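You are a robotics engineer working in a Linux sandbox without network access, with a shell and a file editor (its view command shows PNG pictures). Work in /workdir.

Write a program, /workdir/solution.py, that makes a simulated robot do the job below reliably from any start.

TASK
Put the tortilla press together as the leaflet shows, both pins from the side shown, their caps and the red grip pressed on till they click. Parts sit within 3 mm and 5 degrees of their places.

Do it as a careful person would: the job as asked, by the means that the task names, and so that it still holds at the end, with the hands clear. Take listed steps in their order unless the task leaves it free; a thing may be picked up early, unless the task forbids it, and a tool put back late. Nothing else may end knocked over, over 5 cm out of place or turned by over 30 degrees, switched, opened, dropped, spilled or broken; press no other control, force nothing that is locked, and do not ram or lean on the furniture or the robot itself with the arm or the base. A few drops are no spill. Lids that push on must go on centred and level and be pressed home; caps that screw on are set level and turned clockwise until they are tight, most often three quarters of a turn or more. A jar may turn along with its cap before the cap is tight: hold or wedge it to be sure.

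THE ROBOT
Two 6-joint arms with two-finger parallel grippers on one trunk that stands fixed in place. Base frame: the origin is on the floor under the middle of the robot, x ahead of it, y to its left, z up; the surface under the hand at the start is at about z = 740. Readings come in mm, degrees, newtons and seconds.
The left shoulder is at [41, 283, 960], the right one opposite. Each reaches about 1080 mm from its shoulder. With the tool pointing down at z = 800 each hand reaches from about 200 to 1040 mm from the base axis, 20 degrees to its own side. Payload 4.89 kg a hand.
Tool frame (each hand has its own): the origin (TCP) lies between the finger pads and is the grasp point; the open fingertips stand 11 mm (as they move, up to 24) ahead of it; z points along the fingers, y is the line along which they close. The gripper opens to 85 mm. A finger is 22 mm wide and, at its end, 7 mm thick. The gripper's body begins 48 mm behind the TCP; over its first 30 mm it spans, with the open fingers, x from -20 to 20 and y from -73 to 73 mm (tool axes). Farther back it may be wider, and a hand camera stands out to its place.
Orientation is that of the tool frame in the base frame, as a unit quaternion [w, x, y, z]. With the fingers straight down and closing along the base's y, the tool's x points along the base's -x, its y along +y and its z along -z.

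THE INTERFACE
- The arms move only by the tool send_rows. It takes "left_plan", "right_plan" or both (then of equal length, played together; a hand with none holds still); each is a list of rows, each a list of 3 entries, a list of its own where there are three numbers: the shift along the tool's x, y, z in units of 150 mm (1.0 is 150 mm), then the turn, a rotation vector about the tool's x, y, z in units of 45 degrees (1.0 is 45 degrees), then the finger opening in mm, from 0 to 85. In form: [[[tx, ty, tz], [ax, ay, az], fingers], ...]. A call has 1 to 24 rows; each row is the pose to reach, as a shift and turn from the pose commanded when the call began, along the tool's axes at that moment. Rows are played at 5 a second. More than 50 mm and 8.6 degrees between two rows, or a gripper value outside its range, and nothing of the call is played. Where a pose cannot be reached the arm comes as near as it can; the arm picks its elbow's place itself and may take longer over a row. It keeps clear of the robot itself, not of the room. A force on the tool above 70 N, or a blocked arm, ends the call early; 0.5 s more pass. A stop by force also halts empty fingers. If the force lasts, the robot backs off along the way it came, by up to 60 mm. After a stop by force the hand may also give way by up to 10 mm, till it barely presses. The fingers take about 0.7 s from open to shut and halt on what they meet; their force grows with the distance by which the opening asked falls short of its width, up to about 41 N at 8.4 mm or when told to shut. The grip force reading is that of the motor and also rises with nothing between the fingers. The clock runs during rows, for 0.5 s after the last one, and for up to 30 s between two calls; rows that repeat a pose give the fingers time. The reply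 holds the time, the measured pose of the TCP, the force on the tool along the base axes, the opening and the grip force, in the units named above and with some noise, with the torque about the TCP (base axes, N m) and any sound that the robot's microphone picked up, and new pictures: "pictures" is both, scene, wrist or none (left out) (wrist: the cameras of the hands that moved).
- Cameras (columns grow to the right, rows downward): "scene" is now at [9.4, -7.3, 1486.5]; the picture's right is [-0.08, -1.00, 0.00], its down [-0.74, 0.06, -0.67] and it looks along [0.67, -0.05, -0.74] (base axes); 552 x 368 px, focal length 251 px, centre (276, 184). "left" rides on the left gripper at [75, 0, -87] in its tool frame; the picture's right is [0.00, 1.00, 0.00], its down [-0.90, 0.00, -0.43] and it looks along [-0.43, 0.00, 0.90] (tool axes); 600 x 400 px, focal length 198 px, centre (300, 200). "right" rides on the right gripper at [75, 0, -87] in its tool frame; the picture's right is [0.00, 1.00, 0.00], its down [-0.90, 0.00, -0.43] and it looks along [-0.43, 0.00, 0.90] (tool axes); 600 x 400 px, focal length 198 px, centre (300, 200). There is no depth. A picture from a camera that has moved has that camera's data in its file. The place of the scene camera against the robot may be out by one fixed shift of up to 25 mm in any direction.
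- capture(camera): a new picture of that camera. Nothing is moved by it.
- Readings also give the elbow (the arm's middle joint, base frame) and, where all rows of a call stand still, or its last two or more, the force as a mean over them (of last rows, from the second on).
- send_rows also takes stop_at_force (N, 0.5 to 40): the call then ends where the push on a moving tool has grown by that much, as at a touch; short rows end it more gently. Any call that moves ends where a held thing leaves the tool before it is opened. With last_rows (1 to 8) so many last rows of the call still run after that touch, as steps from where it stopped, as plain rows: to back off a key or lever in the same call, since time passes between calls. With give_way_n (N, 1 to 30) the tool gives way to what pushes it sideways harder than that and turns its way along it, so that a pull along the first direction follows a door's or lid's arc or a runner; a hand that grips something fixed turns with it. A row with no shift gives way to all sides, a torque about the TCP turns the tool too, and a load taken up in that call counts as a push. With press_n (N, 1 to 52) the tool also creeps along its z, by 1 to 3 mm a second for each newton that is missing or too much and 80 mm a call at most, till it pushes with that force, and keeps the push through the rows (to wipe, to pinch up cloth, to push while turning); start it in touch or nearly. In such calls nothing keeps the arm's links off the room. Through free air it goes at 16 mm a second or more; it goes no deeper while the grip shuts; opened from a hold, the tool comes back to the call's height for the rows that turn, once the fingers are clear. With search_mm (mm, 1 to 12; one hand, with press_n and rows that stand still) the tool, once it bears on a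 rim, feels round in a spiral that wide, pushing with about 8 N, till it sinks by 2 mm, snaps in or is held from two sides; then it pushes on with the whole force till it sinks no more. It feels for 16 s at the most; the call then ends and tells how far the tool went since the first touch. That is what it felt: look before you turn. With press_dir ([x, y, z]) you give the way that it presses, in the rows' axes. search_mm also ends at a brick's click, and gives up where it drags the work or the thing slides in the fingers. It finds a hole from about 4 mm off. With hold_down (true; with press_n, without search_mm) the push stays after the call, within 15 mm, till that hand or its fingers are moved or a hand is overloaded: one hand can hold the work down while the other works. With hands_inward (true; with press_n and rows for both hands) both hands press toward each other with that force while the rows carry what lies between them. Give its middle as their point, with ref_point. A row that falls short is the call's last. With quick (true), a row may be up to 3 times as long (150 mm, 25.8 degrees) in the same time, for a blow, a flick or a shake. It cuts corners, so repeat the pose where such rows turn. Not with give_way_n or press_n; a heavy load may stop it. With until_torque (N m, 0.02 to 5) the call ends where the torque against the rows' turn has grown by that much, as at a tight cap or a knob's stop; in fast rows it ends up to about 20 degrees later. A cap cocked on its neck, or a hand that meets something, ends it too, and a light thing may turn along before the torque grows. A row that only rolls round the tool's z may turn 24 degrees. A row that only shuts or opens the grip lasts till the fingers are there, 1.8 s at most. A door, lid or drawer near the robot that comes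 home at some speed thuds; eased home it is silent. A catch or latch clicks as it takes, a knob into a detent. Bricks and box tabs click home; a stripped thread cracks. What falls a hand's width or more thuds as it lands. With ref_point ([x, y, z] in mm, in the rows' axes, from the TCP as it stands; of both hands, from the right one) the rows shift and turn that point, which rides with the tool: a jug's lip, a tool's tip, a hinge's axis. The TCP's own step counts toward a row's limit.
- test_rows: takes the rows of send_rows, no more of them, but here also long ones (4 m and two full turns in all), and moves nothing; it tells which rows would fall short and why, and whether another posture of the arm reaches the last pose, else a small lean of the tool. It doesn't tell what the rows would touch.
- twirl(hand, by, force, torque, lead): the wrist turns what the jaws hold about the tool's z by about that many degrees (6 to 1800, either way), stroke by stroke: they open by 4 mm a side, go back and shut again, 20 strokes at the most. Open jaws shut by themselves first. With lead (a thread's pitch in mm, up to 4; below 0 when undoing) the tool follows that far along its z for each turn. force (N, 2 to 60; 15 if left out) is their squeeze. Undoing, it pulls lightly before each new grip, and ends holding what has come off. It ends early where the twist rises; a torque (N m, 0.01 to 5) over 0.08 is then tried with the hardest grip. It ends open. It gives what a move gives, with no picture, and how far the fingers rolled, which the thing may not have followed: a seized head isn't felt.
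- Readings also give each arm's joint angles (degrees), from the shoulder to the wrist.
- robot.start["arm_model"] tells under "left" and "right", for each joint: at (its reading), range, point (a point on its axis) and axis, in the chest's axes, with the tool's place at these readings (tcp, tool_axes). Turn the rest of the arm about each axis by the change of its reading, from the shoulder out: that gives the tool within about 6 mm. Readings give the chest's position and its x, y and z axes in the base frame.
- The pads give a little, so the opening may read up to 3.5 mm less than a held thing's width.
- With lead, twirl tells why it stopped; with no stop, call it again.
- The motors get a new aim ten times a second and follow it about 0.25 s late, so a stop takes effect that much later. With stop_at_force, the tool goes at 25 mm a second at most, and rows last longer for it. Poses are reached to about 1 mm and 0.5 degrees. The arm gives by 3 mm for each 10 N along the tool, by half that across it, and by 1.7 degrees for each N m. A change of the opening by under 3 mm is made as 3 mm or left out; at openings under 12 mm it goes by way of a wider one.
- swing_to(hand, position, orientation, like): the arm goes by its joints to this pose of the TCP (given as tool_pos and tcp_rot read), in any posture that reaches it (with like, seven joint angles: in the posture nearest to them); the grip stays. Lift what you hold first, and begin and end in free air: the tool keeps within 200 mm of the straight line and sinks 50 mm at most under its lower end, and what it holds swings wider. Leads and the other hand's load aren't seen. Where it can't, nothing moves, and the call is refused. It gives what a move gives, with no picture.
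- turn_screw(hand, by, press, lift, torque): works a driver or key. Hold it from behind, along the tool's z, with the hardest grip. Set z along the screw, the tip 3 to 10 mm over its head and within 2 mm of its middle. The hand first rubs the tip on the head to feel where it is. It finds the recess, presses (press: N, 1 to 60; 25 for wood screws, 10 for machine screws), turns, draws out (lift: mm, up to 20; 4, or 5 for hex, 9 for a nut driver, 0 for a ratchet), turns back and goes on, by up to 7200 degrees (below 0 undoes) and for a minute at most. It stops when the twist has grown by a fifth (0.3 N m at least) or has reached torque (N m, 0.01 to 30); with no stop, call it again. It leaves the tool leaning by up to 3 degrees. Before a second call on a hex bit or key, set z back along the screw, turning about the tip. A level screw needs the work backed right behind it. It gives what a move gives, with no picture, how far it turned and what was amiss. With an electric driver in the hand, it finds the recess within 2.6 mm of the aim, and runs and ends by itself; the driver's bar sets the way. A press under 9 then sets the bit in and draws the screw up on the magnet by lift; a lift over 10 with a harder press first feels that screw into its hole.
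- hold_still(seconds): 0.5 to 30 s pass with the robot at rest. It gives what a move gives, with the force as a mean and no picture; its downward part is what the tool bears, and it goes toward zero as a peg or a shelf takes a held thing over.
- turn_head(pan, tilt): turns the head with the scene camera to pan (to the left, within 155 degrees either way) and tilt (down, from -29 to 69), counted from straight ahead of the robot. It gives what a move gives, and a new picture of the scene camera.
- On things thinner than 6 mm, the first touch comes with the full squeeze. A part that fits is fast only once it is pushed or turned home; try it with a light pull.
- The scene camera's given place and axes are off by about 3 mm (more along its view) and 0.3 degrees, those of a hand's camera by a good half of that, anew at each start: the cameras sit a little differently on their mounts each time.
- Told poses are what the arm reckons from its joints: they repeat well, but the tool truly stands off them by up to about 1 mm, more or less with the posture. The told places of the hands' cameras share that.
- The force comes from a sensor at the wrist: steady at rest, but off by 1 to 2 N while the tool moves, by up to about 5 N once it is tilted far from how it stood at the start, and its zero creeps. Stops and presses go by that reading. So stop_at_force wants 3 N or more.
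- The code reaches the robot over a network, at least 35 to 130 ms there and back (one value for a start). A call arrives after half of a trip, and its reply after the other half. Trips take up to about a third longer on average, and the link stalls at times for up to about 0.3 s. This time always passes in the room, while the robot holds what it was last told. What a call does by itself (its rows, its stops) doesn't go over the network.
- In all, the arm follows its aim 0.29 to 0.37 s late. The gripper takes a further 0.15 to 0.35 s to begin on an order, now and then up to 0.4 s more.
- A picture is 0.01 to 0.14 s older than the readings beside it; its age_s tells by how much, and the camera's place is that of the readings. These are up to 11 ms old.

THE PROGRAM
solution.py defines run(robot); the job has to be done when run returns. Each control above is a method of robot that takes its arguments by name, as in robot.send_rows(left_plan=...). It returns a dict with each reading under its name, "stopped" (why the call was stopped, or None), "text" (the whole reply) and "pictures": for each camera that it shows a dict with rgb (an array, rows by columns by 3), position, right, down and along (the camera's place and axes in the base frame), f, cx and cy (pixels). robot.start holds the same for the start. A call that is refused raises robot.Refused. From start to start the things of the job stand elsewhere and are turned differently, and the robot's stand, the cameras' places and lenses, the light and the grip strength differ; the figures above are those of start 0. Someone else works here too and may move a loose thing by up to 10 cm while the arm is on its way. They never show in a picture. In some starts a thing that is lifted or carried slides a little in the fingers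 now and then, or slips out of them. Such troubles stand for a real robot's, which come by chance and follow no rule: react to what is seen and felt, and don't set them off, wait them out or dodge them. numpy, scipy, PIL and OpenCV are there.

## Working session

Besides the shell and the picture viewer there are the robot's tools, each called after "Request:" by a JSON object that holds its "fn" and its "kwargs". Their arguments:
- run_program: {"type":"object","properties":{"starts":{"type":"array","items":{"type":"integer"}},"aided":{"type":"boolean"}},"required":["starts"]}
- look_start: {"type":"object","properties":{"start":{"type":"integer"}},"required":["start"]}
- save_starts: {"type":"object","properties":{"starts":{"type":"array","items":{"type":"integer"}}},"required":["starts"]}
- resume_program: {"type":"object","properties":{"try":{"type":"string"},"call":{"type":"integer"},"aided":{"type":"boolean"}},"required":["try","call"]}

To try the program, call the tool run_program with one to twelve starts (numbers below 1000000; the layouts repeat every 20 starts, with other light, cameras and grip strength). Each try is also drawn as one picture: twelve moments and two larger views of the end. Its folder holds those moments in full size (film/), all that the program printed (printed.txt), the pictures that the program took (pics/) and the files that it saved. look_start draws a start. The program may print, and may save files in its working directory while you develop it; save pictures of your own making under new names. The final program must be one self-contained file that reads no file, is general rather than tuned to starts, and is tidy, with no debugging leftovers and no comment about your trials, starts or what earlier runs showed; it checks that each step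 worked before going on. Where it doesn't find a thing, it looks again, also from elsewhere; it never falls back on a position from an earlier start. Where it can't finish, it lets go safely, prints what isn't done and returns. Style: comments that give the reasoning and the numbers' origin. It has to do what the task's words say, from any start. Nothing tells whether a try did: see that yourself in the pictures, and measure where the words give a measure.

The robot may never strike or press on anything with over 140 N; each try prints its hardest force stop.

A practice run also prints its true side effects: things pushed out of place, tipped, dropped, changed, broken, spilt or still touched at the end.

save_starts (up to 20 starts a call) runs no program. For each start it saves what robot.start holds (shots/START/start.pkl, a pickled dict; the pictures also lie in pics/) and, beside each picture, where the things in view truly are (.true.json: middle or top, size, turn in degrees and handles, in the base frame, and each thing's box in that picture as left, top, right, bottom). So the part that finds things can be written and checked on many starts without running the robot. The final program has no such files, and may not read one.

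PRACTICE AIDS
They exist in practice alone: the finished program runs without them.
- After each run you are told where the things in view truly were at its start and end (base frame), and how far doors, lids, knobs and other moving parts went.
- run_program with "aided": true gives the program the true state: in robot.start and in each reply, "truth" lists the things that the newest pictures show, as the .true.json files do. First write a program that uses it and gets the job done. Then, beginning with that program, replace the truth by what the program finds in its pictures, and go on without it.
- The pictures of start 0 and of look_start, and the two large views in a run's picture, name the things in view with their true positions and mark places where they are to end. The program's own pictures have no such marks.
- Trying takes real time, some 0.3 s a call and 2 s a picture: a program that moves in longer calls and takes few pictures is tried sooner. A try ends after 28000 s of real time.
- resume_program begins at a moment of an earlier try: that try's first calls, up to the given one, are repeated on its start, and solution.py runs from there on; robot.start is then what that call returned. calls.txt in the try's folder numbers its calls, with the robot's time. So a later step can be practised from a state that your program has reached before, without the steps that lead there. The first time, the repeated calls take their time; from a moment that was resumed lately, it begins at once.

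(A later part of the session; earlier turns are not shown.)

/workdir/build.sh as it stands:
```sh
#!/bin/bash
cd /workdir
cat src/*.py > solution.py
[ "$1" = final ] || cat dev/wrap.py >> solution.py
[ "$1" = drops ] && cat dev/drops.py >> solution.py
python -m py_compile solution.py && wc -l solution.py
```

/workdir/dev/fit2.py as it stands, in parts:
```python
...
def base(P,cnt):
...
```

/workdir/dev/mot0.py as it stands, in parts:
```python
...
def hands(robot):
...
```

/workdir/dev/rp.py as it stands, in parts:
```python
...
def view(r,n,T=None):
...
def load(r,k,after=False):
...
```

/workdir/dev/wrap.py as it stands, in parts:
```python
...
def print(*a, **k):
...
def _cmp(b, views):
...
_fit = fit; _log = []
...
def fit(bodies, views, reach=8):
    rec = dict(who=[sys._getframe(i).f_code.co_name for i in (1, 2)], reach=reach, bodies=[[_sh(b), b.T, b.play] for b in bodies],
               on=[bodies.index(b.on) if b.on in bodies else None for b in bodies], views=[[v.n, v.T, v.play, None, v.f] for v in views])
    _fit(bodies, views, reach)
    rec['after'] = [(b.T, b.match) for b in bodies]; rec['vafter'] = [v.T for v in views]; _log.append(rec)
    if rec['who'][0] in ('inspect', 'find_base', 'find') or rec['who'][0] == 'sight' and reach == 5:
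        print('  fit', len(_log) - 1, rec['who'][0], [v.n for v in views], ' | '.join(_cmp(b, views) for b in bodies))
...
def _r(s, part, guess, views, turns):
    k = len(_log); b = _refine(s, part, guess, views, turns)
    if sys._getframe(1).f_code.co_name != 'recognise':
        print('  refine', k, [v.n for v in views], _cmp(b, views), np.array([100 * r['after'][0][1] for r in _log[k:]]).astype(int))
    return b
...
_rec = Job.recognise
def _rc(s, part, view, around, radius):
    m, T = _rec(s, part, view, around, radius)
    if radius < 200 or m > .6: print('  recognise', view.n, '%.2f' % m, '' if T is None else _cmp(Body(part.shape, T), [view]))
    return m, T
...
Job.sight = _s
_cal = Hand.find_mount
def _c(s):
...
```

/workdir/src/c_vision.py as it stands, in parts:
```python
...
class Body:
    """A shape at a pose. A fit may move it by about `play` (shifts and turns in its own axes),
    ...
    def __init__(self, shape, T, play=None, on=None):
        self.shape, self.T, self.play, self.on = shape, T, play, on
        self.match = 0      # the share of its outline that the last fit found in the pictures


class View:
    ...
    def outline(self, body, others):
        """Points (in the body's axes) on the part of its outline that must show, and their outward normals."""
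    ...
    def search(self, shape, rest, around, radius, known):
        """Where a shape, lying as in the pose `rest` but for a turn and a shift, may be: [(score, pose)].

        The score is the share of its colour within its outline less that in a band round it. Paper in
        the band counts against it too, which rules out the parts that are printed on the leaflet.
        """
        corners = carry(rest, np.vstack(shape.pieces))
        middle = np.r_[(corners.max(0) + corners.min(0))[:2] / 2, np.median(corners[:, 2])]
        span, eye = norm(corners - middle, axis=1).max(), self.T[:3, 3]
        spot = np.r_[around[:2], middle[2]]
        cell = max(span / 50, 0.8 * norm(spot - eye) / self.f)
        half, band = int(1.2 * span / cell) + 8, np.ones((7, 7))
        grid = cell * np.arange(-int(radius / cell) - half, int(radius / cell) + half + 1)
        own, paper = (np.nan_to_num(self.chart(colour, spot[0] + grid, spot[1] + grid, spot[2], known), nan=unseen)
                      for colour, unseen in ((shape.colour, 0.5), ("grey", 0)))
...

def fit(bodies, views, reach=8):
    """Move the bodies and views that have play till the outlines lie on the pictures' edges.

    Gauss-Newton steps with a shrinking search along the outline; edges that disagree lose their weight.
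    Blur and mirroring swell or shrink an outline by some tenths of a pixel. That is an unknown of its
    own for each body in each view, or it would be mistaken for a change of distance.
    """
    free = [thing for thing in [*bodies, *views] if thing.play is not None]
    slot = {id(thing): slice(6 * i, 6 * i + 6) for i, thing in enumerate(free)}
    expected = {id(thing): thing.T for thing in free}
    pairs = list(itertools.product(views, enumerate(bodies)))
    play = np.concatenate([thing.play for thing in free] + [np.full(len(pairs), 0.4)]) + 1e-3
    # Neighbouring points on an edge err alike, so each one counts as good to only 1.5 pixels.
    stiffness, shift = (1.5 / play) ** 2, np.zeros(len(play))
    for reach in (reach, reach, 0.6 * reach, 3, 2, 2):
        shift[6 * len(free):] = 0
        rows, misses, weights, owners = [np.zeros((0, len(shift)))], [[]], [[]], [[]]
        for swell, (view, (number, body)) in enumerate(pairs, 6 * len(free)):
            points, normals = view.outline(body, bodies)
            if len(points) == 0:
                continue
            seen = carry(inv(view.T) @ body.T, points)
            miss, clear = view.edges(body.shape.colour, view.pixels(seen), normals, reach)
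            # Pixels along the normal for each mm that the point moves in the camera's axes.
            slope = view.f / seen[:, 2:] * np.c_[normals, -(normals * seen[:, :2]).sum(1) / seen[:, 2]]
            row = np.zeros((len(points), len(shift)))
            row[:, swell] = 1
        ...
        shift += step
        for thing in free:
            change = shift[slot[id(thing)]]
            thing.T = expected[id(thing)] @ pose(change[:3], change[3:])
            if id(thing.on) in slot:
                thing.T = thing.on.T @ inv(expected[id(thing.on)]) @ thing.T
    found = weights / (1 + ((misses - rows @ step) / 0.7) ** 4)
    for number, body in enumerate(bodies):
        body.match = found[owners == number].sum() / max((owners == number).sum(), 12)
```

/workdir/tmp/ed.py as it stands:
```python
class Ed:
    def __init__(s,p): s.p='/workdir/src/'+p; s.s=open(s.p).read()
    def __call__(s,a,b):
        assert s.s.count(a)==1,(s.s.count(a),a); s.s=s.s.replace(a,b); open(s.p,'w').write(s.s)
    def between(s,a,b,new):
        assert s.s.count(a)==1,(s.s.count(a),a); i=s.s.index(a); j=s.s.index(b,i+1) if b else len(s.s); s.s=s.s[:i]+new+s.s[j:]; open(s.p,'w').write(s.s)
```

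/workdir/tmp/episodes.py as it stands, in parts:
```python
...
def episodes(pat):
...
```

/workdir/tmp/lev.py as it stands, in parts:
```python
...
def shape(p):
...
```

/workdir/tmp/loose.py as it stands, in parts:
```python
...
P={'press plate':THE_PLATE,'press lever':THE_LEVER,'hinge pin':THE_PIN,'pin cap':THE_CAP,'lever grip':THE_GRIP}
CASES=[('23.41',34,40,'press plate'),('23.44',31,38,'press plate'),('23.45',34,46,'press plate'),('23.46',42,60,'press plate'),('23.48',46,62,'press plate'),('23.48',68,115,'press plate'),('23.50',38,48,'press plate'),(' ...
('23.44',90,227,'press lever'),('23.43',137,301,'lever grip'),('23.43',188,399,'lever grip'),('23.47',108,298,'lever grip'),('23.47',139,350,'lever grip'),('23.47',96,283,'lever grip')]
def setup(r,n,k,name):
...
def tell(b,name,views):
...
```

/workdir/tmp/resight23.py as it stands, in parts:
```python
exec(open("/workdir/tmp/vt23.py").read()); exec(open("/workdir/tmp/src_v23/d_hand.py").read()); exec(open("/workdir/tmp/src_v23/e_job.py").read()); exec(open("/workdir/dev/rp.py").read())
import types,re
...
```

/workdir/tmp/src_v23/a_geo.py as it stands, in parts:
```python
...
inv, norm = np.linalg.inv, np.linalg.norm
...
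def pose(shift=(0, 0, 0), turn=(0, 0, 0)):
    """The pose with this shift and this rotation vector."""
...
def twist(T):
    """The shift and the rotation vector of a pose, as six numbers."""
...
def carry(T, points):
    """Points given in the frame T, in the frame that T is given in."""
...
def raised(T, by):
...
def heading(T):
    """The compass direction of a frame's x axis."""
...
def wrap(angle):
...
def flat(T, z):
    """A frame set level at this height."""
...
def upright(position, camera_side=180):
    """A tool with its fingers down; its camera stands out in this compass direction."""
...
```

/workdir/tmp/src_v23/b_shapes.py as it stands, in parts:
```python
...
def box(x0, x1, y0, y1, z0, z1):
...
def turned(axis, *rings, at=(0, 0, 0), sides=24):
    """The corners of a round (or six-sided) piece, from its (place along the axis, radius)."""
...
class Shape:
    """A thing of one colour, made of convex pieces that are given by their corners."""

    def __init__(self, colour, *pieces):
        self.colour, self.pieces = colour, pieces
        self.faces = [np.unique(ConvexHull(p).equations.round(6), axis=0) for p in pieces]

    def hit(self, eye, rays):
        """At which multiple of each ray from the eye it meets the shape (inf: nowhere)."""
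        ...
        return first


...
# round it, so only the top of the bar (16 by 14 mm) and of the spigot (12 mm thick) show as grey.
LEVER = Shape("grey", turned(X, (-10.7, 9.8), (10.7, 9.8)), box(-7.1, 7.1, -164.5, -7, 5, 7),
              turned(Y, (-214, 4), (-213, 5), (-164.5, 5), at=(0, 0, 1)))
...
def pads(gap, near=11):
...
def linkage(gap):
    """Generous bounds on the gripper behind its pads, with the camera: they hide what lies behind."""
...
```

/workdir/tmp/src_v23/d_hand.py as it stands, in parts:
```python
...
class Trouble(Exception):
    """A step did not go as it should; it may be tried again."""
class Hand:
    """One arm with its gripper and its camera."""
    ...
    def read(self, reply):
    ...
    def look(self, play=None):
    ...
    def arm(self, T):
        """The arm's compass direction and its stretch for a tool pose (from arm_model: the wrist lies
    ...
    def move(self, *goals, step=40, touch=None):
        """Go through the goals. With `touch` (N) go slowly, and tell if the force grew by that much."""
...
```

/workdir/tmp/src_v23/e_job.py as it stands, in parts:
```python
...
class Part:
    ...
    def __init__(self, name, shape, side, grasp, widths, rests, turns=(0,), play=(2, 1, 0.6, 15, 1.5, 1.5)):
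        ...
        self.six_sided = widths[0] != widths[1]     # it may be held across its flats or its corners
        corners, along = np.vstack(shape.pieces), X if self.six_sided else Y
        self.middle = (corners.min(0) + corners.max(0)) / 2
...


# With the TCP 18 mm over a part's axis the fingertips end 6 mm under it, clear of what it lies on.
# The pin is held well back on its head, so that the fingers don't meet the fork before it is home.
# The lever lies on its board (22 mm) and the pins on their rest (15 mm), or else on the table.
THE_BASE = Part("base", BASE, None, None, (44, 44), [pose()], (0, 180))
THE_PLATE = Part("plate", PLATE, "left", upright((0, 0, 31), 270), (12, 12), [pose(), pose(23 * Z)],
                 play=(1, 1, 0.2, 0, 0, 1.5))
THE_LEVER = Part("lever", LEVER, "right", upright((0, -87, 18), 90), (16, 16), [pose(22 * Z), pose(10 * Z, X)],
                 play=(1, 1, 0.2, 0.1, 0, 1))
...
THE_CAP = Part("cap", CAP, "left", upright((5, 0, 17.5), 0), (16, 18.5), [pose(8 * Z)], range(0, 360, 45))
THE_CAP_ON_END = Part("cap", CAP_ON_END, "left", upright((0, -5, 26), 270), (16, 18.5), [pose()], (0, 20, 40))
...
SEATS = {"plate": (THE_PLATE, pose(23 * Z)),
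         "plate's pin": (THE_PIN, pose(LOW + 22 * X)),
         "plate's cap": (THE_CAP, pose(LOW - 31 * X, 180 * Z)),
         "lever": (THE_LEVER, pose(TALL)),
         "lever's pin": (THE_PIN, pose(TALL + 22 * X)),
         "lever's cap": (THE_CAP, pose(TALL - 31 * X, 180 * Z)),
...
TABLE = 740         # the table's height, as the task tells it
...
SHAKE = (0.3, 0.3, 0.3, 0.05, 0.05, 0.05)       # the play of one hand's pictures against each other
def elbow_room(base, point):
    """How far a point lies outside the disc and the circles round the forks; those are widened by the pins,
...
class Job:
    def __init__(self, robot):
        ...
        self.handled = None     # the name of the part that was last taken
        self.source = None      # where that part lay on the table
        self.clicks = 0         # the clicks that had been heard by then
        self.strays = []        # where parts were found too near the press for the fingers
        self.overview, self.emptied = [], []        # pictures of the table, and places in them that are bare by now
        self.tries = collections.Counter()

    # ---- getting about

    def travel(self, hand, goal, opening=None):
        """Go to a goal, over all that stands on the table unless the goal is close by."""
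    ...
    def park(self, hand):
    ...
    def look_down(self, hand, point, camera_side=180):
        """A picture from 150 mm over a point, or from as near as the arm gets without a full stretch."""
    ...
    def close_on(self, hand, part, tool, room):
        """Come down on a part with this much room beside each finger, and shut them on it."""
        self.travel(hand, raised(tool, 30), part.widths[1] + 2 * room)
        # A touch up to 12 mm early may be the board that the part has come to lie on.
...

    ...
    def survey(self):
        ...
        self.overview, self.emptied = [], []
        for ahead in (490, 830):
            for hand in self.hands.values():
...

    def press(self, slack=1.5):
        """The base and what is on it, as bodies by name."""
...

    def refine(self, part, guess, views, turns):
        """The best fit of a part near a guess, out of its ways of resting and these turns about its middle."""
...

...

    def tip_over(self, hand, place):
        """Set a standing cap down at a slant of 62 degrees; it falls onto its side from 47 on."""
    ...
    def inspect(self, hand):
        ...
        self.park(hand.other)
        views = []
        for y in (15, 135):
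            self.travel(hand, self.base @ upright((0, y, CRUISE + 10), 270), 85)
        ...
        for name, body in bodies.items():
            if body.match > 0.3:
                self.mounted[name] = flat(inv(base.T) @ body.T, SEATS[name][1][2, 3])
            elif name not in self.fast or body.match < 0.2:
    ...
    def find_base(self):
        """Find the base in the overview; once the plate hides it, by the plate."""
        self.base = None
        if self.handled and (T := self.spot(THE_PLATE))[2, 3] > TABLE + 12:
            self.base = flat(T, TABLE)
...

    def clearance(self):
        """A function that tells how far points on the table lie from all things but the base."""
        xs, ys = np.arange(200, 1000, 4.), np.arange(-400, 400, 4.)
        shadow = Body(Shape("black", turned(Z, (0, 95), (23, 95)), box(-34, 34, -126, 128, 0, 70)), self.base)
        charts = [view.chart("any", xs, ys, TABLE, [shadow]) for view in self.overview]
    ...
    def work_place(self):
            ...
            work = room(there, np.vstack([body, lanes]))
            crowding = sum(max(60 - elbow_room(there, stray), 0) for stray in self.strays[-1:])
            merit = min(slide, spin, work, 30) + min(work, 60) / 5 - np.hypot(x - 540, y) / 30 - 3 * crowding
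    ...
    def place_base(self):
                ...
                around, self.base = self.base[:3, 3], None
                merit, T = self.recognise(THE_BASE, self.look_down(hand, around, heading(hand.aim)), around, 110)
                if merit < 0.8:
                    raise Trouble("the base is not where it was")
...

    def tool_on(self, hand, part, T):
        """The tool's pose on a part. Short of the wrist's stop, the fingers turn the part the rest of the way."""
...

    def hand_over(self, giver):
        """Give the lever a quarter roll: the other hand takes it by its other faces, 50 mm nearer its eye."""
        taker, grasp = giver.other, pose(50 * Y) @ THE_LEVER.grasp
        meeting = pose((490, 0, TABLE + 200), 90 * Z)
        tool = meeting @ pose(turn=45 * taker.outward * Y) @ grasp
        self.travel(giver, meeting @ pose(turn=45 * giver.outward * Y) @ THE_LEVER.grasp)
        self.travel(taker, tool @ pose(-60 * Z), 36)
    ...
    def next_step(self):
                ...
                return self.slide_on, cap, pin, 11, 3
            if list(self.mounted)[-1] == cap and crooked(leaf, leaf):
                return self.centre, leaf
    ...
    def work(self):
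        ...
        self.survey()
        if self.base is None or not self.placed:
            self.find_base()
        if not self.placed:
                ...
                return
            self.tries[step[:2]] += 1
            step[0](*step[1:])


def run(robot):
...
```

```bash
cd /workdir && cat > /tmp/e2.py <<'E'
exec(open('/workdir/tmp/ed.py').read())
e=Ed('b_shapes.py')
e('''LEVER = Shape("grey", turned(X, (-10.7, 9.8), (10.7, 9.8)), box(-7.1, 7.1, -164.5, -7, 5, 7),''',
  '''LEVER = Shape("grey", box(-7.1, 7.1, -164.5, -7, 5, 7), turned(X, (-10.7, 9.8), (10.7, 9.8)),''')
e('''    """A thing of one colour, made of convex pieces that are given by their corners."""

    def __init__(self, colour, *pieces):
        self.colour, self.pieces = colour, pieces
''','''    """A thing of one colour, made of convex pieces that are given by their corners; the main one comes first."""

    def __init__(self, colour, *pieces):
        self.colour, self.pieces, self.corners = colour, pieces, np.vstack(pieces)
''')
e=Ed('c_vision.py')
e('''        self.match = 0      # the share of its outline that the last fit found in the pictures
''','''        self.found = self.match = 0     # how many points of its outline the last fit found, and what share
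''')
e('carry(rest, np.vstack(shape.pieces))','carry(rest, shape.corners)')
e('''        body.match = found[owners == number].sum() / max((owners == number).sum(), 12)''',
'''        body.found = found[owners == number].sum()
        body.match = body.found / max((owners == number).sum(), 12)''')
e=Ed('e_job.py')
e.between('''        corners, along = np.vstack(shape.pieces)''','''

# With the TCP 18''','''        self.axis = X if self.six_sided else Y
        self.middle = (shape.pieces[0].min(0) + shape.pieces[0].max(0)) / 2
        self.ends = self.axis * (shape.corners.min(0), shape.corners.max(0))
''')
e('''        self.source = None      # where that part lay on the table
        self.clicks = 0         # the clicks that had been heard by then
        self.strays = []        # where parts were found too near the press for the fingers
        self.overview, self.emptied = [], []        # pictures of the table, and places in them that are bare by now
''','''        self.clicks = 0         # the clicks that had been heard by then
        self.source = None      # where that part first lay
        self.lost = set()       # the kinds of parts of which one has gone astray
        self.misses = []        # places where a closer look found nothing
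        self.stray = None       # a place that the press has to make room at
        self.closeups = []      # the newest pictures of the press
        self.overview, self.emptied = [], []        # pictures of the table, and places in them that are bare by now
''')
e('''        self.travel(hand, raised(tool, 30), part.widths[1] + 2 * room)''','''        self.travel(hand, tool @ pose(-30 * Z), part.widths[1] + 2 * room)''')
e('for ahead in (490, 830):','for ahead in (470, 650, 830):')
e.between('''    def refine(self''','''    def tip_over(''','''    def covers(self, points):
        """Whether the press stands over any of these points."""
        eye = points.mean(0) + 2000 * Z
        return any((body.shape.hit(carry(inv(body.T), eye), (points - eye) @ body.T[:3, :3]) < 1).any()
                   for body in self.press().values())

    def refine(self, part, guess, views, turns):
        """The best fit of a part near a guess, out of its ways of resting and these turns about its middle.

        Where none of those fits and several views tell its height, it may lie aslant on something else.
        """
        others = [Body(b.shape, b.T) for b in self.press().values()]

        def best(starts, play, reach):
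            bodies = [Body(part.shape, T, play) for T in starts]
            for body in bodies:
                fit([body, *others], [copy.copy(view) for view in views], reach)
            return max(bodies, key=lambda b: b.found)

        middle, starts = carry(guess, part.middle), []
        for rest, turn in itertools.product(part.rests, turns):
            T = pose(TABLE * Z, (heading(guess) + turn) * Z) @ rest
            # Along the line of sight the outline stays where it is.
            ray, shift = middle - views[0].T[:3, 3], middle - carry(T, part.middle)
            starts.append(pose(shift - ray * shift[2] / ray[2]) @ T)
        resting = best(starts, (8, 8, 0.5, 0.1, 0.1, 15), 6)
        if resting.match > 0.7 or len(views) == 1:
            return resting
        play = 10 * np.r_[1, 1, 1, 1 - part.axis * (part is not THE_PLATE)]     # a bar's roll doesn't show
        aslant = best([guess], play, 12)
        if aslant.match > 0.3:
            spins = [pose(part.middle, turn * Z) @ pose(-part.middle) for turn in range(0, 360, 12)]
            aslant = best([aslant.T @ spin for spin in spins], play, 12)
        return aslant if aslant.found > 1.15 * resting.found else resting

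    def recognise(self, part, views, around, radius):
        """The likeliest pose of a loose part, or None, with its merit (search score and match, up to 2)."""
        found = [(0, None)]
        for lift in (0, 15, 30, 45) if len(views) > 1 else (0,):
            rest = raised(part.rests[0], TABLE + lift)
            for score, T in views[0].search(part.shape, rest, around, radius, self.press().values()):
                middle = carry(T, part.middle)
                gone = views[0] in self.overview and any(norm(middle - place) < 25 for place in self.emptied)
                if not gone and self.hands[part.side or "left"].arm(upright(middle))[1] < 1100:
                    body = self.refine(part, T, views, part.turns)
                    if score + body.match > 0.65:
                        misses = sum(norm(middle - place) < 40 for place in self.misses)
                        found.append(((score + body.match) / (1 + misses / 2), body.T))
            if max(merit for merit, _ in found) > 1:
                break
        return max(found, key=lambda f: f[0])

    def spot(self, part):
        """Roughly where a loose part lies, by the overview; one that went astray may also lie on the press."""
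        found = [self.recognise(part, [view], view.T[:3, 3] + 130 * X, 330) for view in self.overview]
        if part in self.lost and self.base is not None:
            found.append(self.recognise(part, self.closeups, self.base[:3, 3], 130))
        _, T = max(found, key=lambda f: f[0])
        if T is None:
            raise Trouble(f"no {part.name} is in sight")
        return T

    def find(self, hand, part):
        """Exactly where a loose part lies: from two places above it, and then from just over its grasp."""
        around = carry(self.spot(part), part.middle)
        views = [self.look_down(hand, around + y * hand.outward * Y) for y in (60, -20)][::-1]
        _, T = self.recognise(part, views, around, 110)
        for _ in range(3):
            if T is None:
                break
            self.travel(hand, self.tool_on(hand, T @ self.grasp_for(part, T)[0]) @ pose(-45 * Z), 60)
            views.append(hand.look(SHAKE))
            body = self.refine(part, T, views, [turn for turn in part.turns if turn % 90 == 0])
            if part is THE_CAP:
                standing = self.refine(THE_CAP_ON_END, pose(T[:3, 3]), views, THE_CAP_ON_END.turns)
                if standing.match > body.match:
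                    self.tip_over(hand, standing.T[:3, 3])
                    raise Trouble("the cap stood on its end")
            # If it was moved in the meantime, the older pictures still fit but the newest doesn't.
            still = Body(part.shape, body.T, (1, 1, 0.3, 0.1, 0.1, 1))
            fit([still, *(Body(b.shape, b.T) for b in self.press().values())], [copy.copy(views[-1])], 3)
            change, T = twist(inv(T) @ body.T), body.T
            if min(body.match, still.match) < 0.3:
                break
            if norm(change[:3]) < 8 and norm(change[3:]) < 20:
                return T
        self.misses.append(around)
        raise Trouble(f"the {part.name} is not where it was")

''')
e('''        views = []
        for y in (15, 135):''','''        views = self.closeups = []
        for y in (15, 135):''')
e('''            if body.match > 0.3:
                self.mounted[name]''','''            # The base's bare disc passes for up to half of the plate's outline.
            if body.match > (0.6 if name == "plate" else 0.3):
                self.mounted[name]''')
e.between('''        if self.handled and (T := self.spot(THE_PLATE))''','''    def clearance''','''        if "plate" in self.mounted:
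            self.base = pose((*self.spot(THE_PLATE)[:2, 3], TABLE), -90 * Z)
        else:
            self.placed = False
            self.base = flat(self.spot(THE_BASE), TABLE)

''')
e('Shape("black", turned(Z, (0, 95)','Shape("any", turned(Z, (0, 95)')
e('''            crowding = sum(max(60 - elbow_room(there, stray), 0) for stray in self.strays[-1:])''',
  '''            crowding = 0 if self.stray is None else max(60 - elbow_room(there, self.stray), 0)''')
e('''                merit, T = self.recognise(THE_BASE, self.look_down(hand, around, heading(hand.aim)), around, 110)
                if merit < 0.8:''','''                merit, T = self.recognise(THE_BASE, [self.look_down(hand, around, heading(hand.aim))], around, 110)
                if merit < 0.8:''')
e.between('''    def tool_on(self''','''    def hand_over(''','''    def make_room(self, place, why):
        self.placed, self.stray = False, place
        raise Trouble(why)

    def grasp_for(self, part, T):
        """A grasp on a part, and room beside each finger, that keep the gripper off the press."""
        for room, shift in itertools.product((8, 4), (0, 25, -25, 50, -50) if part is THE_LEVER else (0,)):
            grasp, gap = pose(shift * Y) @ part.grasp, part.widths[1] + 2 * room
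            points = np.vstack([((p[:, None] + p) / 2).reshape(-1, 3) for p in pads(gap) + linkage(gap)])
            if not self.covers(carry(raised(T @ grasp, 4), points)):
                return grasp, room
        if T[2, 3] < TABLE + 20:
            self.make_room(carry(T, part.middle), f"the {part.name} lies too near the press")
        return part.grasp, 4

    def tool_on(self, hand, tool):
        """A tool pose kept short of the wrist's stop: the fingers turn the part the rest of the way."""
        wrist = hand.wrist(tool)
        return tool @ pose(turn=(wrist - np.clip(wrist, -171, 171)) * Z)

    def take(self, name):
        """Pick a part up, from its seat if it lies there amiss, or else from where it is found."""
        part = SEATS[name][0]
        hand = self.hands[part.side]
        self.park(hand.other)
        if name in self.mounted:
            T, grasp, room = self.base @ self.mounted.pop(name), part.grasp, 8
        else:
            if name == self.handled:
                self.lost.add(part)
            T = self.find(hand, part)
            grasp, room = self.grasp_for(part, T)
            self.source = self.source if name == self.handled else T
        self.handled, self.clicks = name, hand.clicks
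        self.close_on(hand, part, self.tool_on(hand, T @ grasp), room)
        hand.part, hand.held = part, inv(grasp)
        self.emptied.append(carry(T, part.middle))
        if T[2, 3] < TABLE + 20 and self.covers(carry(raised(T, 5), part.shape.corners)):
            away = carry(T, part.middle) - self.base[:3, 3]     # draw its end out from under the disc
            hand.move(pose(50 * away / norm(away)) @ hand.aim, step=10)
        # The lever's bar is 16 mm wide and 14 mm high: the gap tells if it has fallen onto its side.
        return self.hand_over(hand) if part is THE_LEVER and hand.gap < 15 else hand

''')
e('''        """Give the lever a quarter roll: the other hand takes it by its other faces, 50 mm nearer its eye."""
        taker, grasp = giver.other, pose(50 * Y) @ THE_LEVER.grasp
''','''        """Give the lever a quarter roll: the other hand takes it by its other faces, 50 mm from the first."""
        taker, given = giver.other, inv(giver.held)
        grasp = pose((50 if given[1, 3] < -75 else -50) * Y) @ given
''')
e('''45 * giver.outward * Y) @ THE_LEVER.grasp)''','''45 * giver.outward * Y) @ given)''')
e('if list(self.mounted)[-1] == cap and crooked','if self.handled == cap and crooked')
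e('''        if self.base is None or not self.placed:
            self.find_base()''','''        if self.base is None or not (self.placed or self.mounted):
            self.find_base()''')
e('''            self.tries[step[:2]] += 1
''','''            self.tries[step[:2]] += 1
            if self.tries[step[:2]] == 6:
                self.make_room(self.base[:3, 3], f"the {step[1]} may lie under the press")
''')
E
python /tmp/e2.py && python - <<'E'
import re
s=open('/workdir/dev/wrap.py').read()
s=s.replace('''def _rc(s, part, view, around, radius):
    m, T = _rec(s, part, view, around, radius)
    if radius < 200 or m > .6: print('  recognise', view.n, '%.2f' % m, '' if T is None else _cmp(Body(part.shape, T), [view]))''','''def _rc(s, part, views, around, radius):
    m, T = _rec(s, part, views, around, radius)
    if radius < 200 or m > .6: print('  recognise', [v.n for v in views], '%.2f' % m, '' if T is None else _cmp(Body(part.shape, T), views))''')
s=s.replace("np.array([100 * r['after'][0][1] for r in _log[k:]]).astype(int))","np.array([100 * r['after'][0][1] for r in _log[k:k + 5]]).astype(int), 'slant %.0f' % np.degrees(np.arccos(min(b.T[2, 2], 1))))")
s=s.replace("_cal = Hand.find_mount","""_gf = Job.grasp_for
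def _g(s, part, T):
    r = _gf(s, part, T)
    if r[1] != 8 or np.abs(r[0] - part.grasp).max() > 0: print('  grasp', r[0][:3, 3], r[1])
    return r
Job.grasp_for = _g
_cal = Hand.find_mount""")
open('/workdir/dev/wrap.py','w').write(s)
E
cat > tmp/l3.py <<'E'
exec(open('/workdir/tmp/loose.py').read().split("if __name__=='__main__':\n  for")[0])
import types
CASES+=[('23.49',75,219,'press lever')]
for ep in episodes('023')+episodes('019')[::5]:
    if (ep['r'],ep['views'][0]) not in [c[:2] for c in CASES] and ep['r'][:2]=='19' or ep['r'] in('23.42',): CASES.append((ep['r'],ep['views'][0],ep['insp'],ep['name']))
for r,n,k,name in CASES[int(sys.argv[1]):int(sys.argv[2])]:
    known,views=setup(r,n,k,name); part=P[name]
    if name in('hinge pin','pin cap'):
        b,_=load(r,k,True); known=[Body(x.shape,x.T) for x in b if x.match>.3]
    job=Job.__new__(Job); job.press=lambda:dict(enumerate(known)); job.overview=[]; job.misses=[]; job.hands={s:types.SimpleNamespace(arm=lambda T:(0,0)) for s in('left','right')}
    ts=[t for t in views[0].truth if t['name']==name]
    if not ts: continue
    t=min(ts,key=lambda t:norm(np.array(t['centre'][:2])-views[0].T[:2,3]-(75,0)))
    for vs,around,rad in ((views[1:],known[0].T[:3,3],130),(views[:2],np.array(t['centre']),110)):
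        t0=time.time(); m,T=job.recognise(part,vs,around,rad); txt=''
        if T is not None:
            try: g=job.grasp_for(part,T); txt='grasp %s %d'%(g[0][:3,3],g[1])
            except Trouble as x: txt=str(x)
            txt=tell(Body(part.shape,T),name,views)[7:]+' '+txt+(' covered' if job.covers(carry(raised(T,5),part.shape.corners)) else '')
        print(r,n,name,[v.n for v in vs],'%.2f'%m,txt,'%.0fs'%(time.time()-t0),flush=True)
E
./build.sh; python tmp/l3.py 0 9 > tmp/o1.txt 2>&1 & python tmp/l3.py 9 40 > tmp/o2.txt 2>&1; wait; cat tmp/o1.txt tmp/o2.txt
```

```text
1222 solution.py
Still running in the background as job /tmp/bash_jobs.1000/cfbec77845e3 (pid 6596).
```

```bash
cd /workdir; cat tmp/o1.txt tmp/o2.txt; ps aux | grep l3.py | head -3
```

```text
23.41 34 press plate [32, 33] 1.19 e [-0.  0.  1.] dyaw -0 tilt 9/8 grasp [ 0.  0. 31.] 8 11s
23.41 34 press plate [34, 32] 1.43 e [-0. -0.  1.] dyaw -1 tilt 9/8 grasp [ 0.  0. 31.] 8 11s
23.44 31 press plate [29, 30] 1.17 e [20.  4.  1.] dyaw -92 tilt 0/0 grasp [ 0.  0. 31.] 8 1s
23.44 31 press plate [31, 29] 1.20 e [  6. -18.   1.] dyaw 98 tilt 0/0 grasp [ 0.  0. 31.] 8 1s
23.45 34 press plate [32, 33] 1.47 e [ 1.  0. -1.] dyaw 0 tilt 15/15 grasp [ 0.  0. 31.] 8 16s
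23.45 34 press plate [34, 32] 1.31 e [ 1.  0. -1.] dyaw -0 tilt 16/15 grasp [ 0.  0. 31.] 8 14s
23.46 42 press plate [40, 41] 1.48 e [ 1.  0. -0.] dyaw 0 tilt 13/12 grasp [ 0.  0. 31.] 8 11s
23.46 42 press plate [42, 40] 1.47 e [ 1. -0.  0.] dyaw 0 tilt 13/12 grasp [ 0.  0. 31.] 8 12s
23.48 46 press plate [44, 45] 1.45 e [1. 1. 1.] dyaw 1 tilt 14/13 grasp [ 0.  0. 31.] 8 10s
23.48 46 press plate [46, 44] 1.43 e [1. 1. 1.] dyaw 0 tilt 13/13 grasp [ 0.  0. 31.] 8 11s
23.48 68 press plate [66, 67] 1.55 e [1. 1. 1.] dyaw 2 tilt 10/10 grasp [ 0.  0. 31.] 8 11s
23.48 68 press plate [68, 66] 1.45 e [0. 1. 1.] dyaw 1 tilt 10/10 grasp [ 0.  0. 31.] 8 12s
23.50 38 press plate [36, 37] 1.33 e [1. 1. 2.] dyaw 0 tilt 9/8 grasp [ 0.  0. 31.] 8 covered 10s
23.50 38 press plate [38, 36] 1.60 e [1. 1. 2.] dyaw -0 tilt 9/8 grasp [ 0.  0. 31.] 8 covered 10s
23.51 24 press plate [22, 23] 1.54 e [1. 1. 1.] dyaw 1 tilt 11/11 grasp [ 0.  0. 31.] 8 11s
23.51 24 press plate [24, 22] 1.51 e [2. 0. 1.] dyaw 1 tilt 11/11 grasp [ 0.  0. 31.] 8 11s
23.44 90 press lever [88, 89] 1.01 e [-1. -1. -1.] dyaw 0 tilt 5/84 grasp [  0. -87.  18.] 8 25s
23.44 90 press lever [90, 88] 1.13 e [-1. -0.  0.] dyaw -0 tilt 6/84 grasp [  0. -87.  18.] 8 21s
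23.43 137 lever grip [135, 136] 1.07 e [ -7. -10.  12.] dyaw -87 tilt 5/142 grasp [ 5.  0. 18.] 4 covered 129s
23.43 137 lever grip [137, 135] 1.02 e [  5.   1. -10.] dyaw 71 tilt 9/142 grasp [ 5.  0. 18.] 8 covered 25s
23.43 188 lever grip [186, 187] 1.41 e [ -1.   4. -44.] dyaw -89 tilt 0/99 the grip lies too near the press covered 7s
23.43 188 lever grip [188, 186] 1.01 e [ 2. -1.  0.] dyaw -88 tilt 2/99 grasp [ 5.  0. 18.] 8 covered 30s
23.47 108 lever grip [106, 107] 1.19 e [ -8. -13. -22.] dyaw 171 tilt 0/145 the grip lies too near the press covered 29s
23.47 108 lever grip [108, 106] 1.01 e [ 14.   5. -22.] dyaw -59 tilt 0/145 the grip lies too near the press covered 15s
23.47 139 lever grip [137, 138] 1.23 e [  0.   8. -43.] dyaw 176 tilt 0/105 the grip lies too near the press covered 4s
23.47 139 lever grip [139, 137] 1.44 e [0. 1. 0.] dyaw -7 tilt 15/105 grasp [ 5.  0. 18.] 4 15s
23.47 96 lever grip [94, 95] 0.00  12s
23.47 96 lever grip [96, 94] 1.68 e [ 1. -1. -0.] dyaw -90 tilt 0/90 grasp [ 5.  0. 18.] 8 18s
23.49 75 press lever [73, 74] 0.70 e [3. 2. 5.] dyaw 121 tilt 7/86 grasp [  0. -87.  18.] 8 48s
23.49 75 press lever [75, 73] 0.80 e [1. 1. 2.] dyaw 121 tilt 4/86 grasp [  0. -87.  18.] 8 37s
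23.42 16 press plate [14, 15] 0.00  2s
23.42 16 press plate [16, 14] 1.76 e [1. 1. 1.] dyaw 1 tilt 0/0 grasp [ 0.  0. 31.] 8 1s
23.42 24 hinge pin [22, 23] 0.00  11s
23.42 24 hinge pin [24, 22] 1.30 e [ 1. -0.  0.] dyaw -2 tilt 0/90 grasp [12.  0. 18.] 8 7s
23.42 32 hinge pin [30, 31] 1.10 e [1. 0. 0.] dyaw 179 tilt 5/95 the pin lies too near the press 9s
23.42 32 hinge pin [32, 30] 1.10 e [ 1. -0. -0.] dyaw -2 tilt 0/90 grasp [12.  0. 18.] 8 2s
23.42 39 pin cap [37, 38] 1.11 e [  85. -398.   38.] dyaw 63 tilt 1/90 grasp [ 5.   0.  17.5] 4 covered 63s
23.42 39 pin cap [39, 37] 1.61 e [ 1.  0. -0.] dyaw -1 tilt 0/90 grasp [ 5.   0.  17.5] 8 5s
23.42 47 pin cap [45, 46] 1.52 e [ 1. -0.  0.] dyaw 1 tilt 0/90 grasp [ 5.   0.  17.5] 8 50s
23.42 47 pin cap [47, 45] 1.50 e [ 1. -0.  0.] dyaw -0 tilt 0/90 grasp [ 5.   0.  17.5] 8 19s
23.42 57 press lever [55, 56] 0.00  6s
23.42 57 press lever [57, 55] 1.53 e [ 0. -0.  0.] dyaw -0 tilt 0/90 grasp [  0. -87.  18.] 8 1s
19.26 33 press plate [31, 32] 1.08 e [1. 0. 2.] dyaw 0 tilt 1/0 grasp [ 0.  0. 31.] 8 8s
19.26 33 press plate [33, 31] 1.73 e [1. 0. 1.] dyaw 0 tilt 0/0 grasp [ 0.  0. 31.] 8 1s
19.26 64 hinge pin [62, 63] 0.00  43s
19.26 64 hinge pin [64, 62] 1.06 e [ 2. -2. -0.] dyaw -4 tilt 0/90 grasp [12.  0. 18.] 8 12s
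19.26 108 pin cap [106, 107] 1.21 e [ 1.  1. -0.] dyaw -90 tilt 0/90 the cap lies too near the press 27s
19.26 108 pin cap [108, 106] 1.45 e [1. 1. 0.] dyaw -89 tilt 0/90 the cap lies too near the press 16s
19.28 55 press lever [53, 54] 0.00  16s
19.28 55 press lever [55, 53] 1.55 e [ 1. -1.  1.] dyaw -5 tilt 0/90 grasp [  0. -87.  18.] 8 1s
19.28 108 lever grip [106, 107] 0.00  17s
19.28 108 lever grip [108, 106] 1.80 e [ 0. -0. -1.] dyaw 1 tilt 0/90 grasp [ 5.  0. 18.] 8 3s
19.30 40 press plate [38, 39] 0.00  4s
19.30 40 press plate [40, 38] 1.73 e [ 1. -0.  0.] dyaw 0 tilt 0/0 grasp [ 0.  0. 31.] 8 1s
19.30 70 pin cap [68, 69] 1.09 e [-433. -311.   47.] dyaw -72 tilt 3/90 grasp [ 5.   0.  17.5] 8 covered 113s
19.30 70 pin cap [70, 68] 1.55 e [ 1. -1. -0.] dyaw 1 tilt 0/90 grasp [ 5.   0.  17.5] 8 3s
19.31 38 press lever [36, 37] 0.00  10s
19.31 38 press lever [38, 36] 1.67 e [-0. -1.  0.] dyaw 0 tilt 0/90 grasp [  0. -87.  18.] 8 1s
19.31 76 lever grip [74, 75] 0.00  17s
19.31 76 lever grip [76, 74] 1.86 e [-0.  0. -1.] dyaw 0 tilt 0/90 grasp [ 5.  0. 18.] 8 3s
19.32 51 hinge pin [49, 50] 0.00  20s
19.32 51 hinge pin [51, 49] 1.14 e [ 1. -1. -0.] dyaw -3 tilt 0/90 grasp [12.  0. 18.] 8 3s
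19.32 105 lever grip [103, 104] 0.00  18s
19.32 105 lever grip [105, 103] 1.84 e [ 1. -1. -1.] dyaw 0 tilt 0/90 grasp [ 5.  0. 18.] 8 3s
19.33 44 hinge pin [42, 43] 0.00  33s
19.33 44 hinge pin [44, 42] 1.32 e [ 1. -0. -0.] dyaw -2 tilt 0/90 grasp [12.  0. 18.] 8 13s
19.34 39 pin cap [37, 38] 1.13 e [-104. -344.   38.] dyaw 117 tilt 1/90 grasp [ 5.   0.  17.5] 4 covered 89s
19.34 39 pin cap [39, 37] 1.56 e [ 0. -0. -0.] dyaw -1 tilt 0/90 grasp [ 5.   0.  17.5] 8 5s
19.35 19 press plate [17, 18] 0.00  2s
19.35 19 press plate [19, 17] 1.79 e [ 1. -1.  0.] dyaw -0 tilt 0/0 grasp [ 0.  0. 31.] 8 1s
19.35 49 pin cap [47, 48] 1.20 e [ -46. -378.   15.] dyaw 160 tilt 2/90 grasp [ 5.   0.  17.5] 4 covered 73s
19.35 49 pin cap [49, 47] 1.38 e [ 0. -1.  2.] dyaw -4 tilt 8/90 grasp [ 5.   0.  17.5] 8 17s
19.36 56 press lever [54, 55] 0.72 e [43. 76. -0.] dyaw 179 tilt 2/90 grasp [  0. -87.  18.] 8 21s
19.36 56 press lever [56, 54] 1.58 e [ 0. -1.  1.] dyaw 0 tilt 0/90 grasp [  0. -87.  18.] 8 1s
19.37 35 hinge pin [33, 34] 0.00  11s
19.37 35 hinge pin [35, 33] 1.25 e [ 1. -1. -0.] dyaw -1 tilt 0/90 grasp [12.  0. 18.] 8 13s
19.37 68 lever grip [66, 67] 0.00  17s
19.37 68 lever grip [68, 66] 1.87 e [ 0.  1. -1.] dyaw 0 tilt 0/90 grasp [ 5.  0. 18.] 8 3s
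19.38 56 hinge pin [54, 55] 0.00  19s
19.38 56 hinge pin [56, 54] 1.41 e [ 1. -2. -0.] dyaw -2 tilt 0/90 grasp [12.  0. 18.] 8 3s
agent     6744  0.0  0.0   4320  2644 ?        S    00:42   0:00 grep l3.py
```

```bash
cd /workdir && cat > /tmp/e3.py <<'E'
exec(open('/workdir/tmp/ed.py').read())
e=Ed('e_job.py')
e.between('''    def refine(self''','''    def spot(self''','''    def refine(self, part, guess, views, turns):
        """The best fit of a part near a guess, out of its ways of resting and these turns about its middle.

        One that went astray may also lie aslant on something else; it takes several views to tell that.
        """
        def best(starts, play, reach):
            bodies = [Body(part.shape, T, play) for T in starts]
            for body in bodies:
                fit([body, *self.scenery()], [copy.copy(view) for view in views], reach)
                if self.covers(carry(raised(body.T, 5), [part.middle])):    # there it could not have been seen
                    body.found = body.match = 0
            return max(bodies, key=lambda b: b.found)

        middle, starts = carry(guess, part.middle), []
        for rest, turn in itertools.product(part.rests, turns):
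            T = pose(TABLE * Z, (heading(guess) + turn) * Z) @ rest
            # Along the line of sight the outline stays where it is.
            ray, shift = middle - views[0].T[:3, 3], middle - carry(T, part.middle)
            starts.append(pose(shift - ray * shift[2] / ray[2]) @ T)
        resting = best(starts, (8, 8, 0.5, 0.1, 0.1, 15), 6)
        if part not in self.lost or len(views) == 1:
            return resting
        play = 10 * np.r_[1, 1, 1, 1 - part.axis * (part is not THE_PLATE)]     # a bar's roll doesn't show
        aslant = best([guess], play, 12)
        aslant = best([aslant.T @ pose(part.middle, turn * Z) @ pose(-part.middle) for turn in turns], play, 12)
        return aslant if aslant.found > 1.15 * resting.found else resting

    def recognise(self, part, views, around, radius):
        """The likeliest pose of a loose part, or None, with its merit (search score and match, up to 2)."""
        guesses, found = [], [(0, None)]
        for lift in (0, 15, 30, 45) if part in self.lost and len(views) > 1 else (0,):
            guesses += views[0].search(part.shape, raised(part.rests[0], TABLE + lift), around, radius, self.scenery())
        for score, T in sorted(guesses, key=lambda g: -g[0])[:6]:
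            middle = carry(T, part.middle)
            gone = views[0] in self.overview and any(norm(middle - place) < 25 for place in self.emptied)
            if not gone and self.hands[part.side or "left"].arm(upright(middle))[1] < 1100:
                body = self.refine(part, T, views, part.turns)
                if score + body.match > 0.65 and body.match > 0.2:
                    visits = sum(norm(middle - place) < 40 for place in self.visited) * (radius > 110)
                    found.append(((score + body.match) / (1 + visits / 3), body.T))
        return max(found, key=lambda f: f[0])

''')
e('''    def covers(self, points):''','''    def scenery(self):
        """The same bodies without play, for where they only hide things."""
        return [Body(body.shape, body.T) for body in self.press().values()]

    def covers(self, points):''')
e('''                   for body in self.press().values())''','''                   for body in self.scenery())''')
e('''*(Body(b.shape, b.T) for b in self.press().values())]''','''*self.scenery()]''')
e('''        fixed = [Body(b.shape, b.T) for b in bodies.values()]
''','')
e('fit([tries[-1], *fixed]','fit([tries[-1], *self.scenery()]')
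e('''        _, T = self.recognise(part, views, around, 110)
''','''        _, T = self.recognise(part, views, around, 110)
        self.visited.append(around)
        if T is not None and part in self.lost:
            T = self.refine(part, T, views, range(0, 360, 12)).T
''')
e('''        self.misses.append(around)
''','')
e('''        self.misses = []        # places where a closer look found nothing''','''        self.visited = []       # where parts were sought; a second visit there has to wait its turn''')
e('''            if name == self.handled:
                self.lost.add(part)
''','''            self.tries[name] += 1
            if self.tries[name] > 1:
                self.lost.add(part)
''')
e('''[pose(22 * Z), pose(10 * Z, X)],
                 play=''','''[pose(22 * Z), pose(10 * Z, X)],
                 (0, 180), play=''')
e('''[pose(15 * Z), pose(8 * Z, -5 * Y)])''','''[pose(15 * Z), pose(8 * Z, -5 * Y)],
               (0, 180))''')
E
python /tmp/e3.py && ./build.sh && sed -i 's/job.misses=\[\]/job.visited=[]; job.lost={part}/; s/        if T is not None:$/        if T is not None:\n            if rad==110: T=job.refine(part,T,vs,range(0,360,12)).T/' tmp/l3.py && (timeout 560 python tmp/l3.py 0 15 > tmp/o1.txt 2>&1 & timeout 560 python tmp/l3.py 15 28 > tmp/o2.txt 2>&1; wait; cat tmp/o1.txt tmp/o2.txt)
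```

```text
1225 solution.py
23.41 34 press plate [32, 33] 1.29 e [-0.  0.  1.] dyaw -0 tilt 9/8 grasp [ 0.  0. 31.] 8 5s
23.41 34 press plate [34, 32] 1.63 e [-0. -0.  1.] dyaw -1 tilt 9/8 grasp [ 0.  0. 31.] 8 22s
23.44 31 press plate [29, 30] 1.70 e [1. 1. 1.] dyaw -0 tilt 0/0 grasp [ 0.  0. 31.] 8 4s
23.44 31 press plate [31, 29] 1.74 e [1. 1. 1.] dyaw -0 tilt 0/0 grasp [ 0.  0. 31.] 8 23s
23.45 34 press plate [32, 33] 1.30 e [ 23. -10.   5.] dyaw 145 tilt 15/15 grasp [ 0.  0. 31.] 8 5s
23.45 34 press plate [34, 32] 1.41 e [ 1.  0. -1.] dyaw -0 tilt 16/15 grasp [ 0.  0. 31.] 8 24s
23.46 42 press plate [40, 41] 1.58 e [ 1.  0. -0.] dyaw 0 tilt 13/12 grasp [ 0.  0. 31.] 8 4s
23.46 42 press plate [42, 40] 1.66 e [ 1. -0.  0.] dyaw 0 tilt 13/12 grasp [ 0.  0. 31.] 8 23s
23.48 46 press plate [44, 45] 1.51 e [1. 1. 1.] dyaw 1 tilt 14/13 grasp [ 0.  0. 31.] 8 4s
23.48 46 press plate [46, 44] 1.60 e [0. 1. 1.] dyaw 0 tilt 13/13 grasp [ 0.  0. 31.] 8 23s
23.48 68 press plate [66, 67] 1.53 e [1. 1. 1.] dyaw 2 tilt 10/10 grasp [ 0.  0. 31.] 8 5s
23.48 68 press plate [68, 66] 1.65 e [0. 1. 1.] dyaw 1 tilt 10/10 grasp [ 0.  0. 31.] 8 24s
23.50 38 press plate [36, 37] 1.37 e [1. 1. 2.] dyaw 0 tilt 9/8 grasp [ 0.  0. 31.] 8 covered 4s
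23.50 38 press plate [38, 36] 1.52 e [1. 1. 2.] dyaw -0 tilt 9/8 grasp [ 0.  0. 31.] 8 covered 21s
23.51 24 press plate [22, 23] 1.57 e [1. 1. 1.] dyaw 1 tilt 11/11 grasp [ 0.  0. 31.] 8 4s
23.51 24 press plate [24, 22] 1.73 e [2. 0. 1.] dyaw 1 tilt 11/11 grasp [ 0.  0. 31.] 8 23s
23.44 90 press lever [88, 89] 1.01 e [-1. -1. -1.] dyaw 0 tilt 5/84 grasp [  0. -87.  18.] 8 16s
23.44 90 press lever [90, 88] 1.12 e [-1. -0.  0.] dyaw -0 tilt 6/84 grasp [  0. -87.  18.] 8 55s
23.43 137 lever grip [135, 136] 1.16 e [ -7. -10.   8.] dyaw -85 tilt 2/142 grasp [ 5.  0. 18.] 4 covered 24s
23.43 137 lever grip [137, 135] 1.51 e [ 2.  0. -0.] dyaw -115 tilt 54/142 grasp [ 5.  0. 18.] 4 59s
23.43 188 lever grip [186, 187] 1.56 e [  0.   1. -17.] dyaw 90 tilt 5/99 grasp [ 5.  0. 18.] 4 covered 18s
23.43 188 lever grip [188, 186] 1.44 e [ 1.  3. -2.] dyaw -89 tilt 2/99 grasp [ 5.  0. 18.] 8 covered 66s
23.47 108 lever grip [106, 107] 0.89 e [ -5. -14. -22.] dyaw 175 tilt 0/145 the grip lies too near the press covered 45s
23.42 16 press plate [14, 15] 0.00  3s
23.42 16 press plate [16, 14] 1.76 e [1. 1. 1.] dyaw 1 tilt 0/0 grasp [ 0.  0. 31.] 8 22s
23.42 24 hinge pin [22, 23] 0.00  11s
23.42 24 hinge pin [24, 22] 1.31 e [ 1. -0.  0.] dyaw -2 tilt 0/90 grasp [12.  0. 18.] 8 24s
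23.42 32 hinge pin [30, 31] 1.10 e [1. 0. 0.] dyaw 179 tilt 5/95 the pin lies too near the press 11s
23.42 32 hinge pin [32, 30] 1.14 e [ 1. -0.  0.] dyaw -2 tilt 0/90 grasp [12.  0. 18.] 8 25s
23.42 39 pin cap [37, 38] 1.21 e [  85. -397.   38.] dyaw 59 tilt 1/90 grasp [ 5.   0.  17.5] 4 covered 27s
23.42 39 pin cap [39, 37] 1.61 e [ 1.  0. -0.] dyaw -0 tilt 0/90 grasp [ 5.   0.  17.5] 8 33s
23.42 47 pin cap [45, 46] 1.56 e [ 1. -0. -0.] dyaw -3 tilt 0/90 grasp [ 5.   0.  17.5] 8 27s
23.42 47 pin cap [47, 45] 1.50 e [ 1. -0.  0.] dyaw -1 tilt 0/90 grasp [ 5.   0.  17.5] 8 50s
23.42 57 press lever [55, 56] 0.00  15s
23.42 57 press lever [57, 55] 1.53 e [0. 0. 0.] dyaw -0 tilt 0/90 grasp [  0. -87.  18.] 8 38s
19.26 33 press plate [31, 32] 0.99 e [ -2. -23.   2.] dyaw 128 tilt 1/0 grasp [ 0.  0. 31.] 8 5s
19.26 33 press plate [33, 31] 1.73 e [1. 0. 1.] dyaw 0 tilt 0/0 grasp [ 0.  0. 31.] 8 30s
19.26 64 hinge pin [62, 63] 0.00  33s
19.26 64 hinge pin [64, 62] 1.06 e [ 2. -2. -0.] dyaw -4 tilt 0/90 grasp [12.  0. 18.] 8 61s
19.26 108 pin cap [106, 107] 1.21 e [ 1.  1. -0.] dyaw -90 tilt 0/90 the cap lies too near the press 137s
```

```bash
cd /workdir && cat > /tmp/e4.py <<'E'
exec(open('/workdir/tmp/ed.py').read())
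e=Ed('c_vision.py')
e('def fit(bodies, views, reach=8):','def fit(bodies, views, reach=8, scenery=()):')
e('''edges that disagree lose their weight.
''','''edges that disagree lose their weight.
    The scenery is made of bodies that only hide things.
''')
e('view.outline(body, bodies)','view.outline(body, [*bodies, *scenery])')
e=Ed('e_job.py')
e.between('''    def scenery(self):''','''    def covers(''','')
e('''                   for body in self.scenery())''','''                   for body in self.press().values())''')
e('fit([body, *self.scenery()], [copy.copy(view) for view in views], reach)','fit([body], [copy.copy(view) for view in views], reach, self.press().values())')
e('''            guesses += views[0].search(part.shape, raised(part.rests[0], TABLE + lift), around, radius, self.scenery())''',
'''            rest = raised(part.rests[0], TABLE + lift)
            guesses += views[0].search(part.shape, rest, around, radius, self.press().values())''')
e('fit([still, *self.scenery()], [copy.copy(views[-1])], 3)','fit([still], [copy.copy(views[-1])], 3, self.press().values())')
e('fit([tries[-1], *self.scenery()], [copy.copy(view) for view in views])','fit(tries[-1:], [copy.copy(view) for view in views], 8, bodies.values())')
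s=open('/workdir/dev/wrap.py').read()
s=s.replace('def fit(bodies, views, reach=8):','def fit(bodies, views, reach=8, scenery=()):').replace('_fit(bodies, views, reach)','_fit(bodies, views, reach, scenery)')
open('/workdir/dev/wrap.py','w').write(s)
E
python /tmp/e4.py && ./build.sh && python -m cProfile -s tottime tmp/l3.py 8 9 2>&1 | head -24 | cut -c1-140
```

```text
1223 solution.py
23.44 90 press lever [88, 89] 1.01 e [-1. -1. -1.] dyaw 0 tilt 5/84 grasp [  0. -87.  18.] 8 3s
23.44 90 press lever [90, 88] 1.12 e [-1. -0.  0.] dyaw -0 tilt 6/84 grasp [  0. -87.  18.] 8 11s
         5432091 function calls (5415975 primitive calls) in 14.704 seconds

   Ordered by: internal time

   ncalls  tottime  percall  cumtime  percall filename:lineno(function)
   349925    4.380    0.000    4.380    0.000 {method 'reduce' of 'numpy.ufunc' objects}
    30080    3.958    0.000    8.406    0.000 b_shapes:27(hit)
      712    0.993    0.001    0.993    0.001 {matchTemplate}
     2100    0.841    0.000    9.891    0.005 c_vision:55(outline)
    47031    0.444    0.000    0.595    0.000 _index_tricks_impl.py:344(__getitem__)
     1903    0.299    0.000    0.813    0.000 c_vision:82(edges)
    29496    0.295    0.000    9.437    0.000 c_vision:44(depth)
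      175    0.205    0.001   11.421    0.065 c_vision:150(fit)
    37112    0.185    0.000    0.410    0.000 _linalg.py:557(inv)
     3838    0.148    0.000    0.148    0.000 {remap}
    16609    0.131    0.000    0.131    0.000 c_vision:40(pixels)
       24    0.129    0.005    0.129    0.005 {built-in method _pickle.load}
       52    0.092    0.002    0.222    0.004 <string>:7(rec)
    16374    0.090    0.000    0.094    0.000 a_geo:32(carry)
     6103    0.089    0.000    0.138    0.000 _linalg.py:382(solve)
     4356    0.077    0.000    0.091    0.000 a_geo:19(pose)
   184284    0.063    0.000    0.063    0.000 {built-in method numpy.array}
```

```bash
cd /workdir && ./build.sh drops
```

```text
1242 solution.py
```

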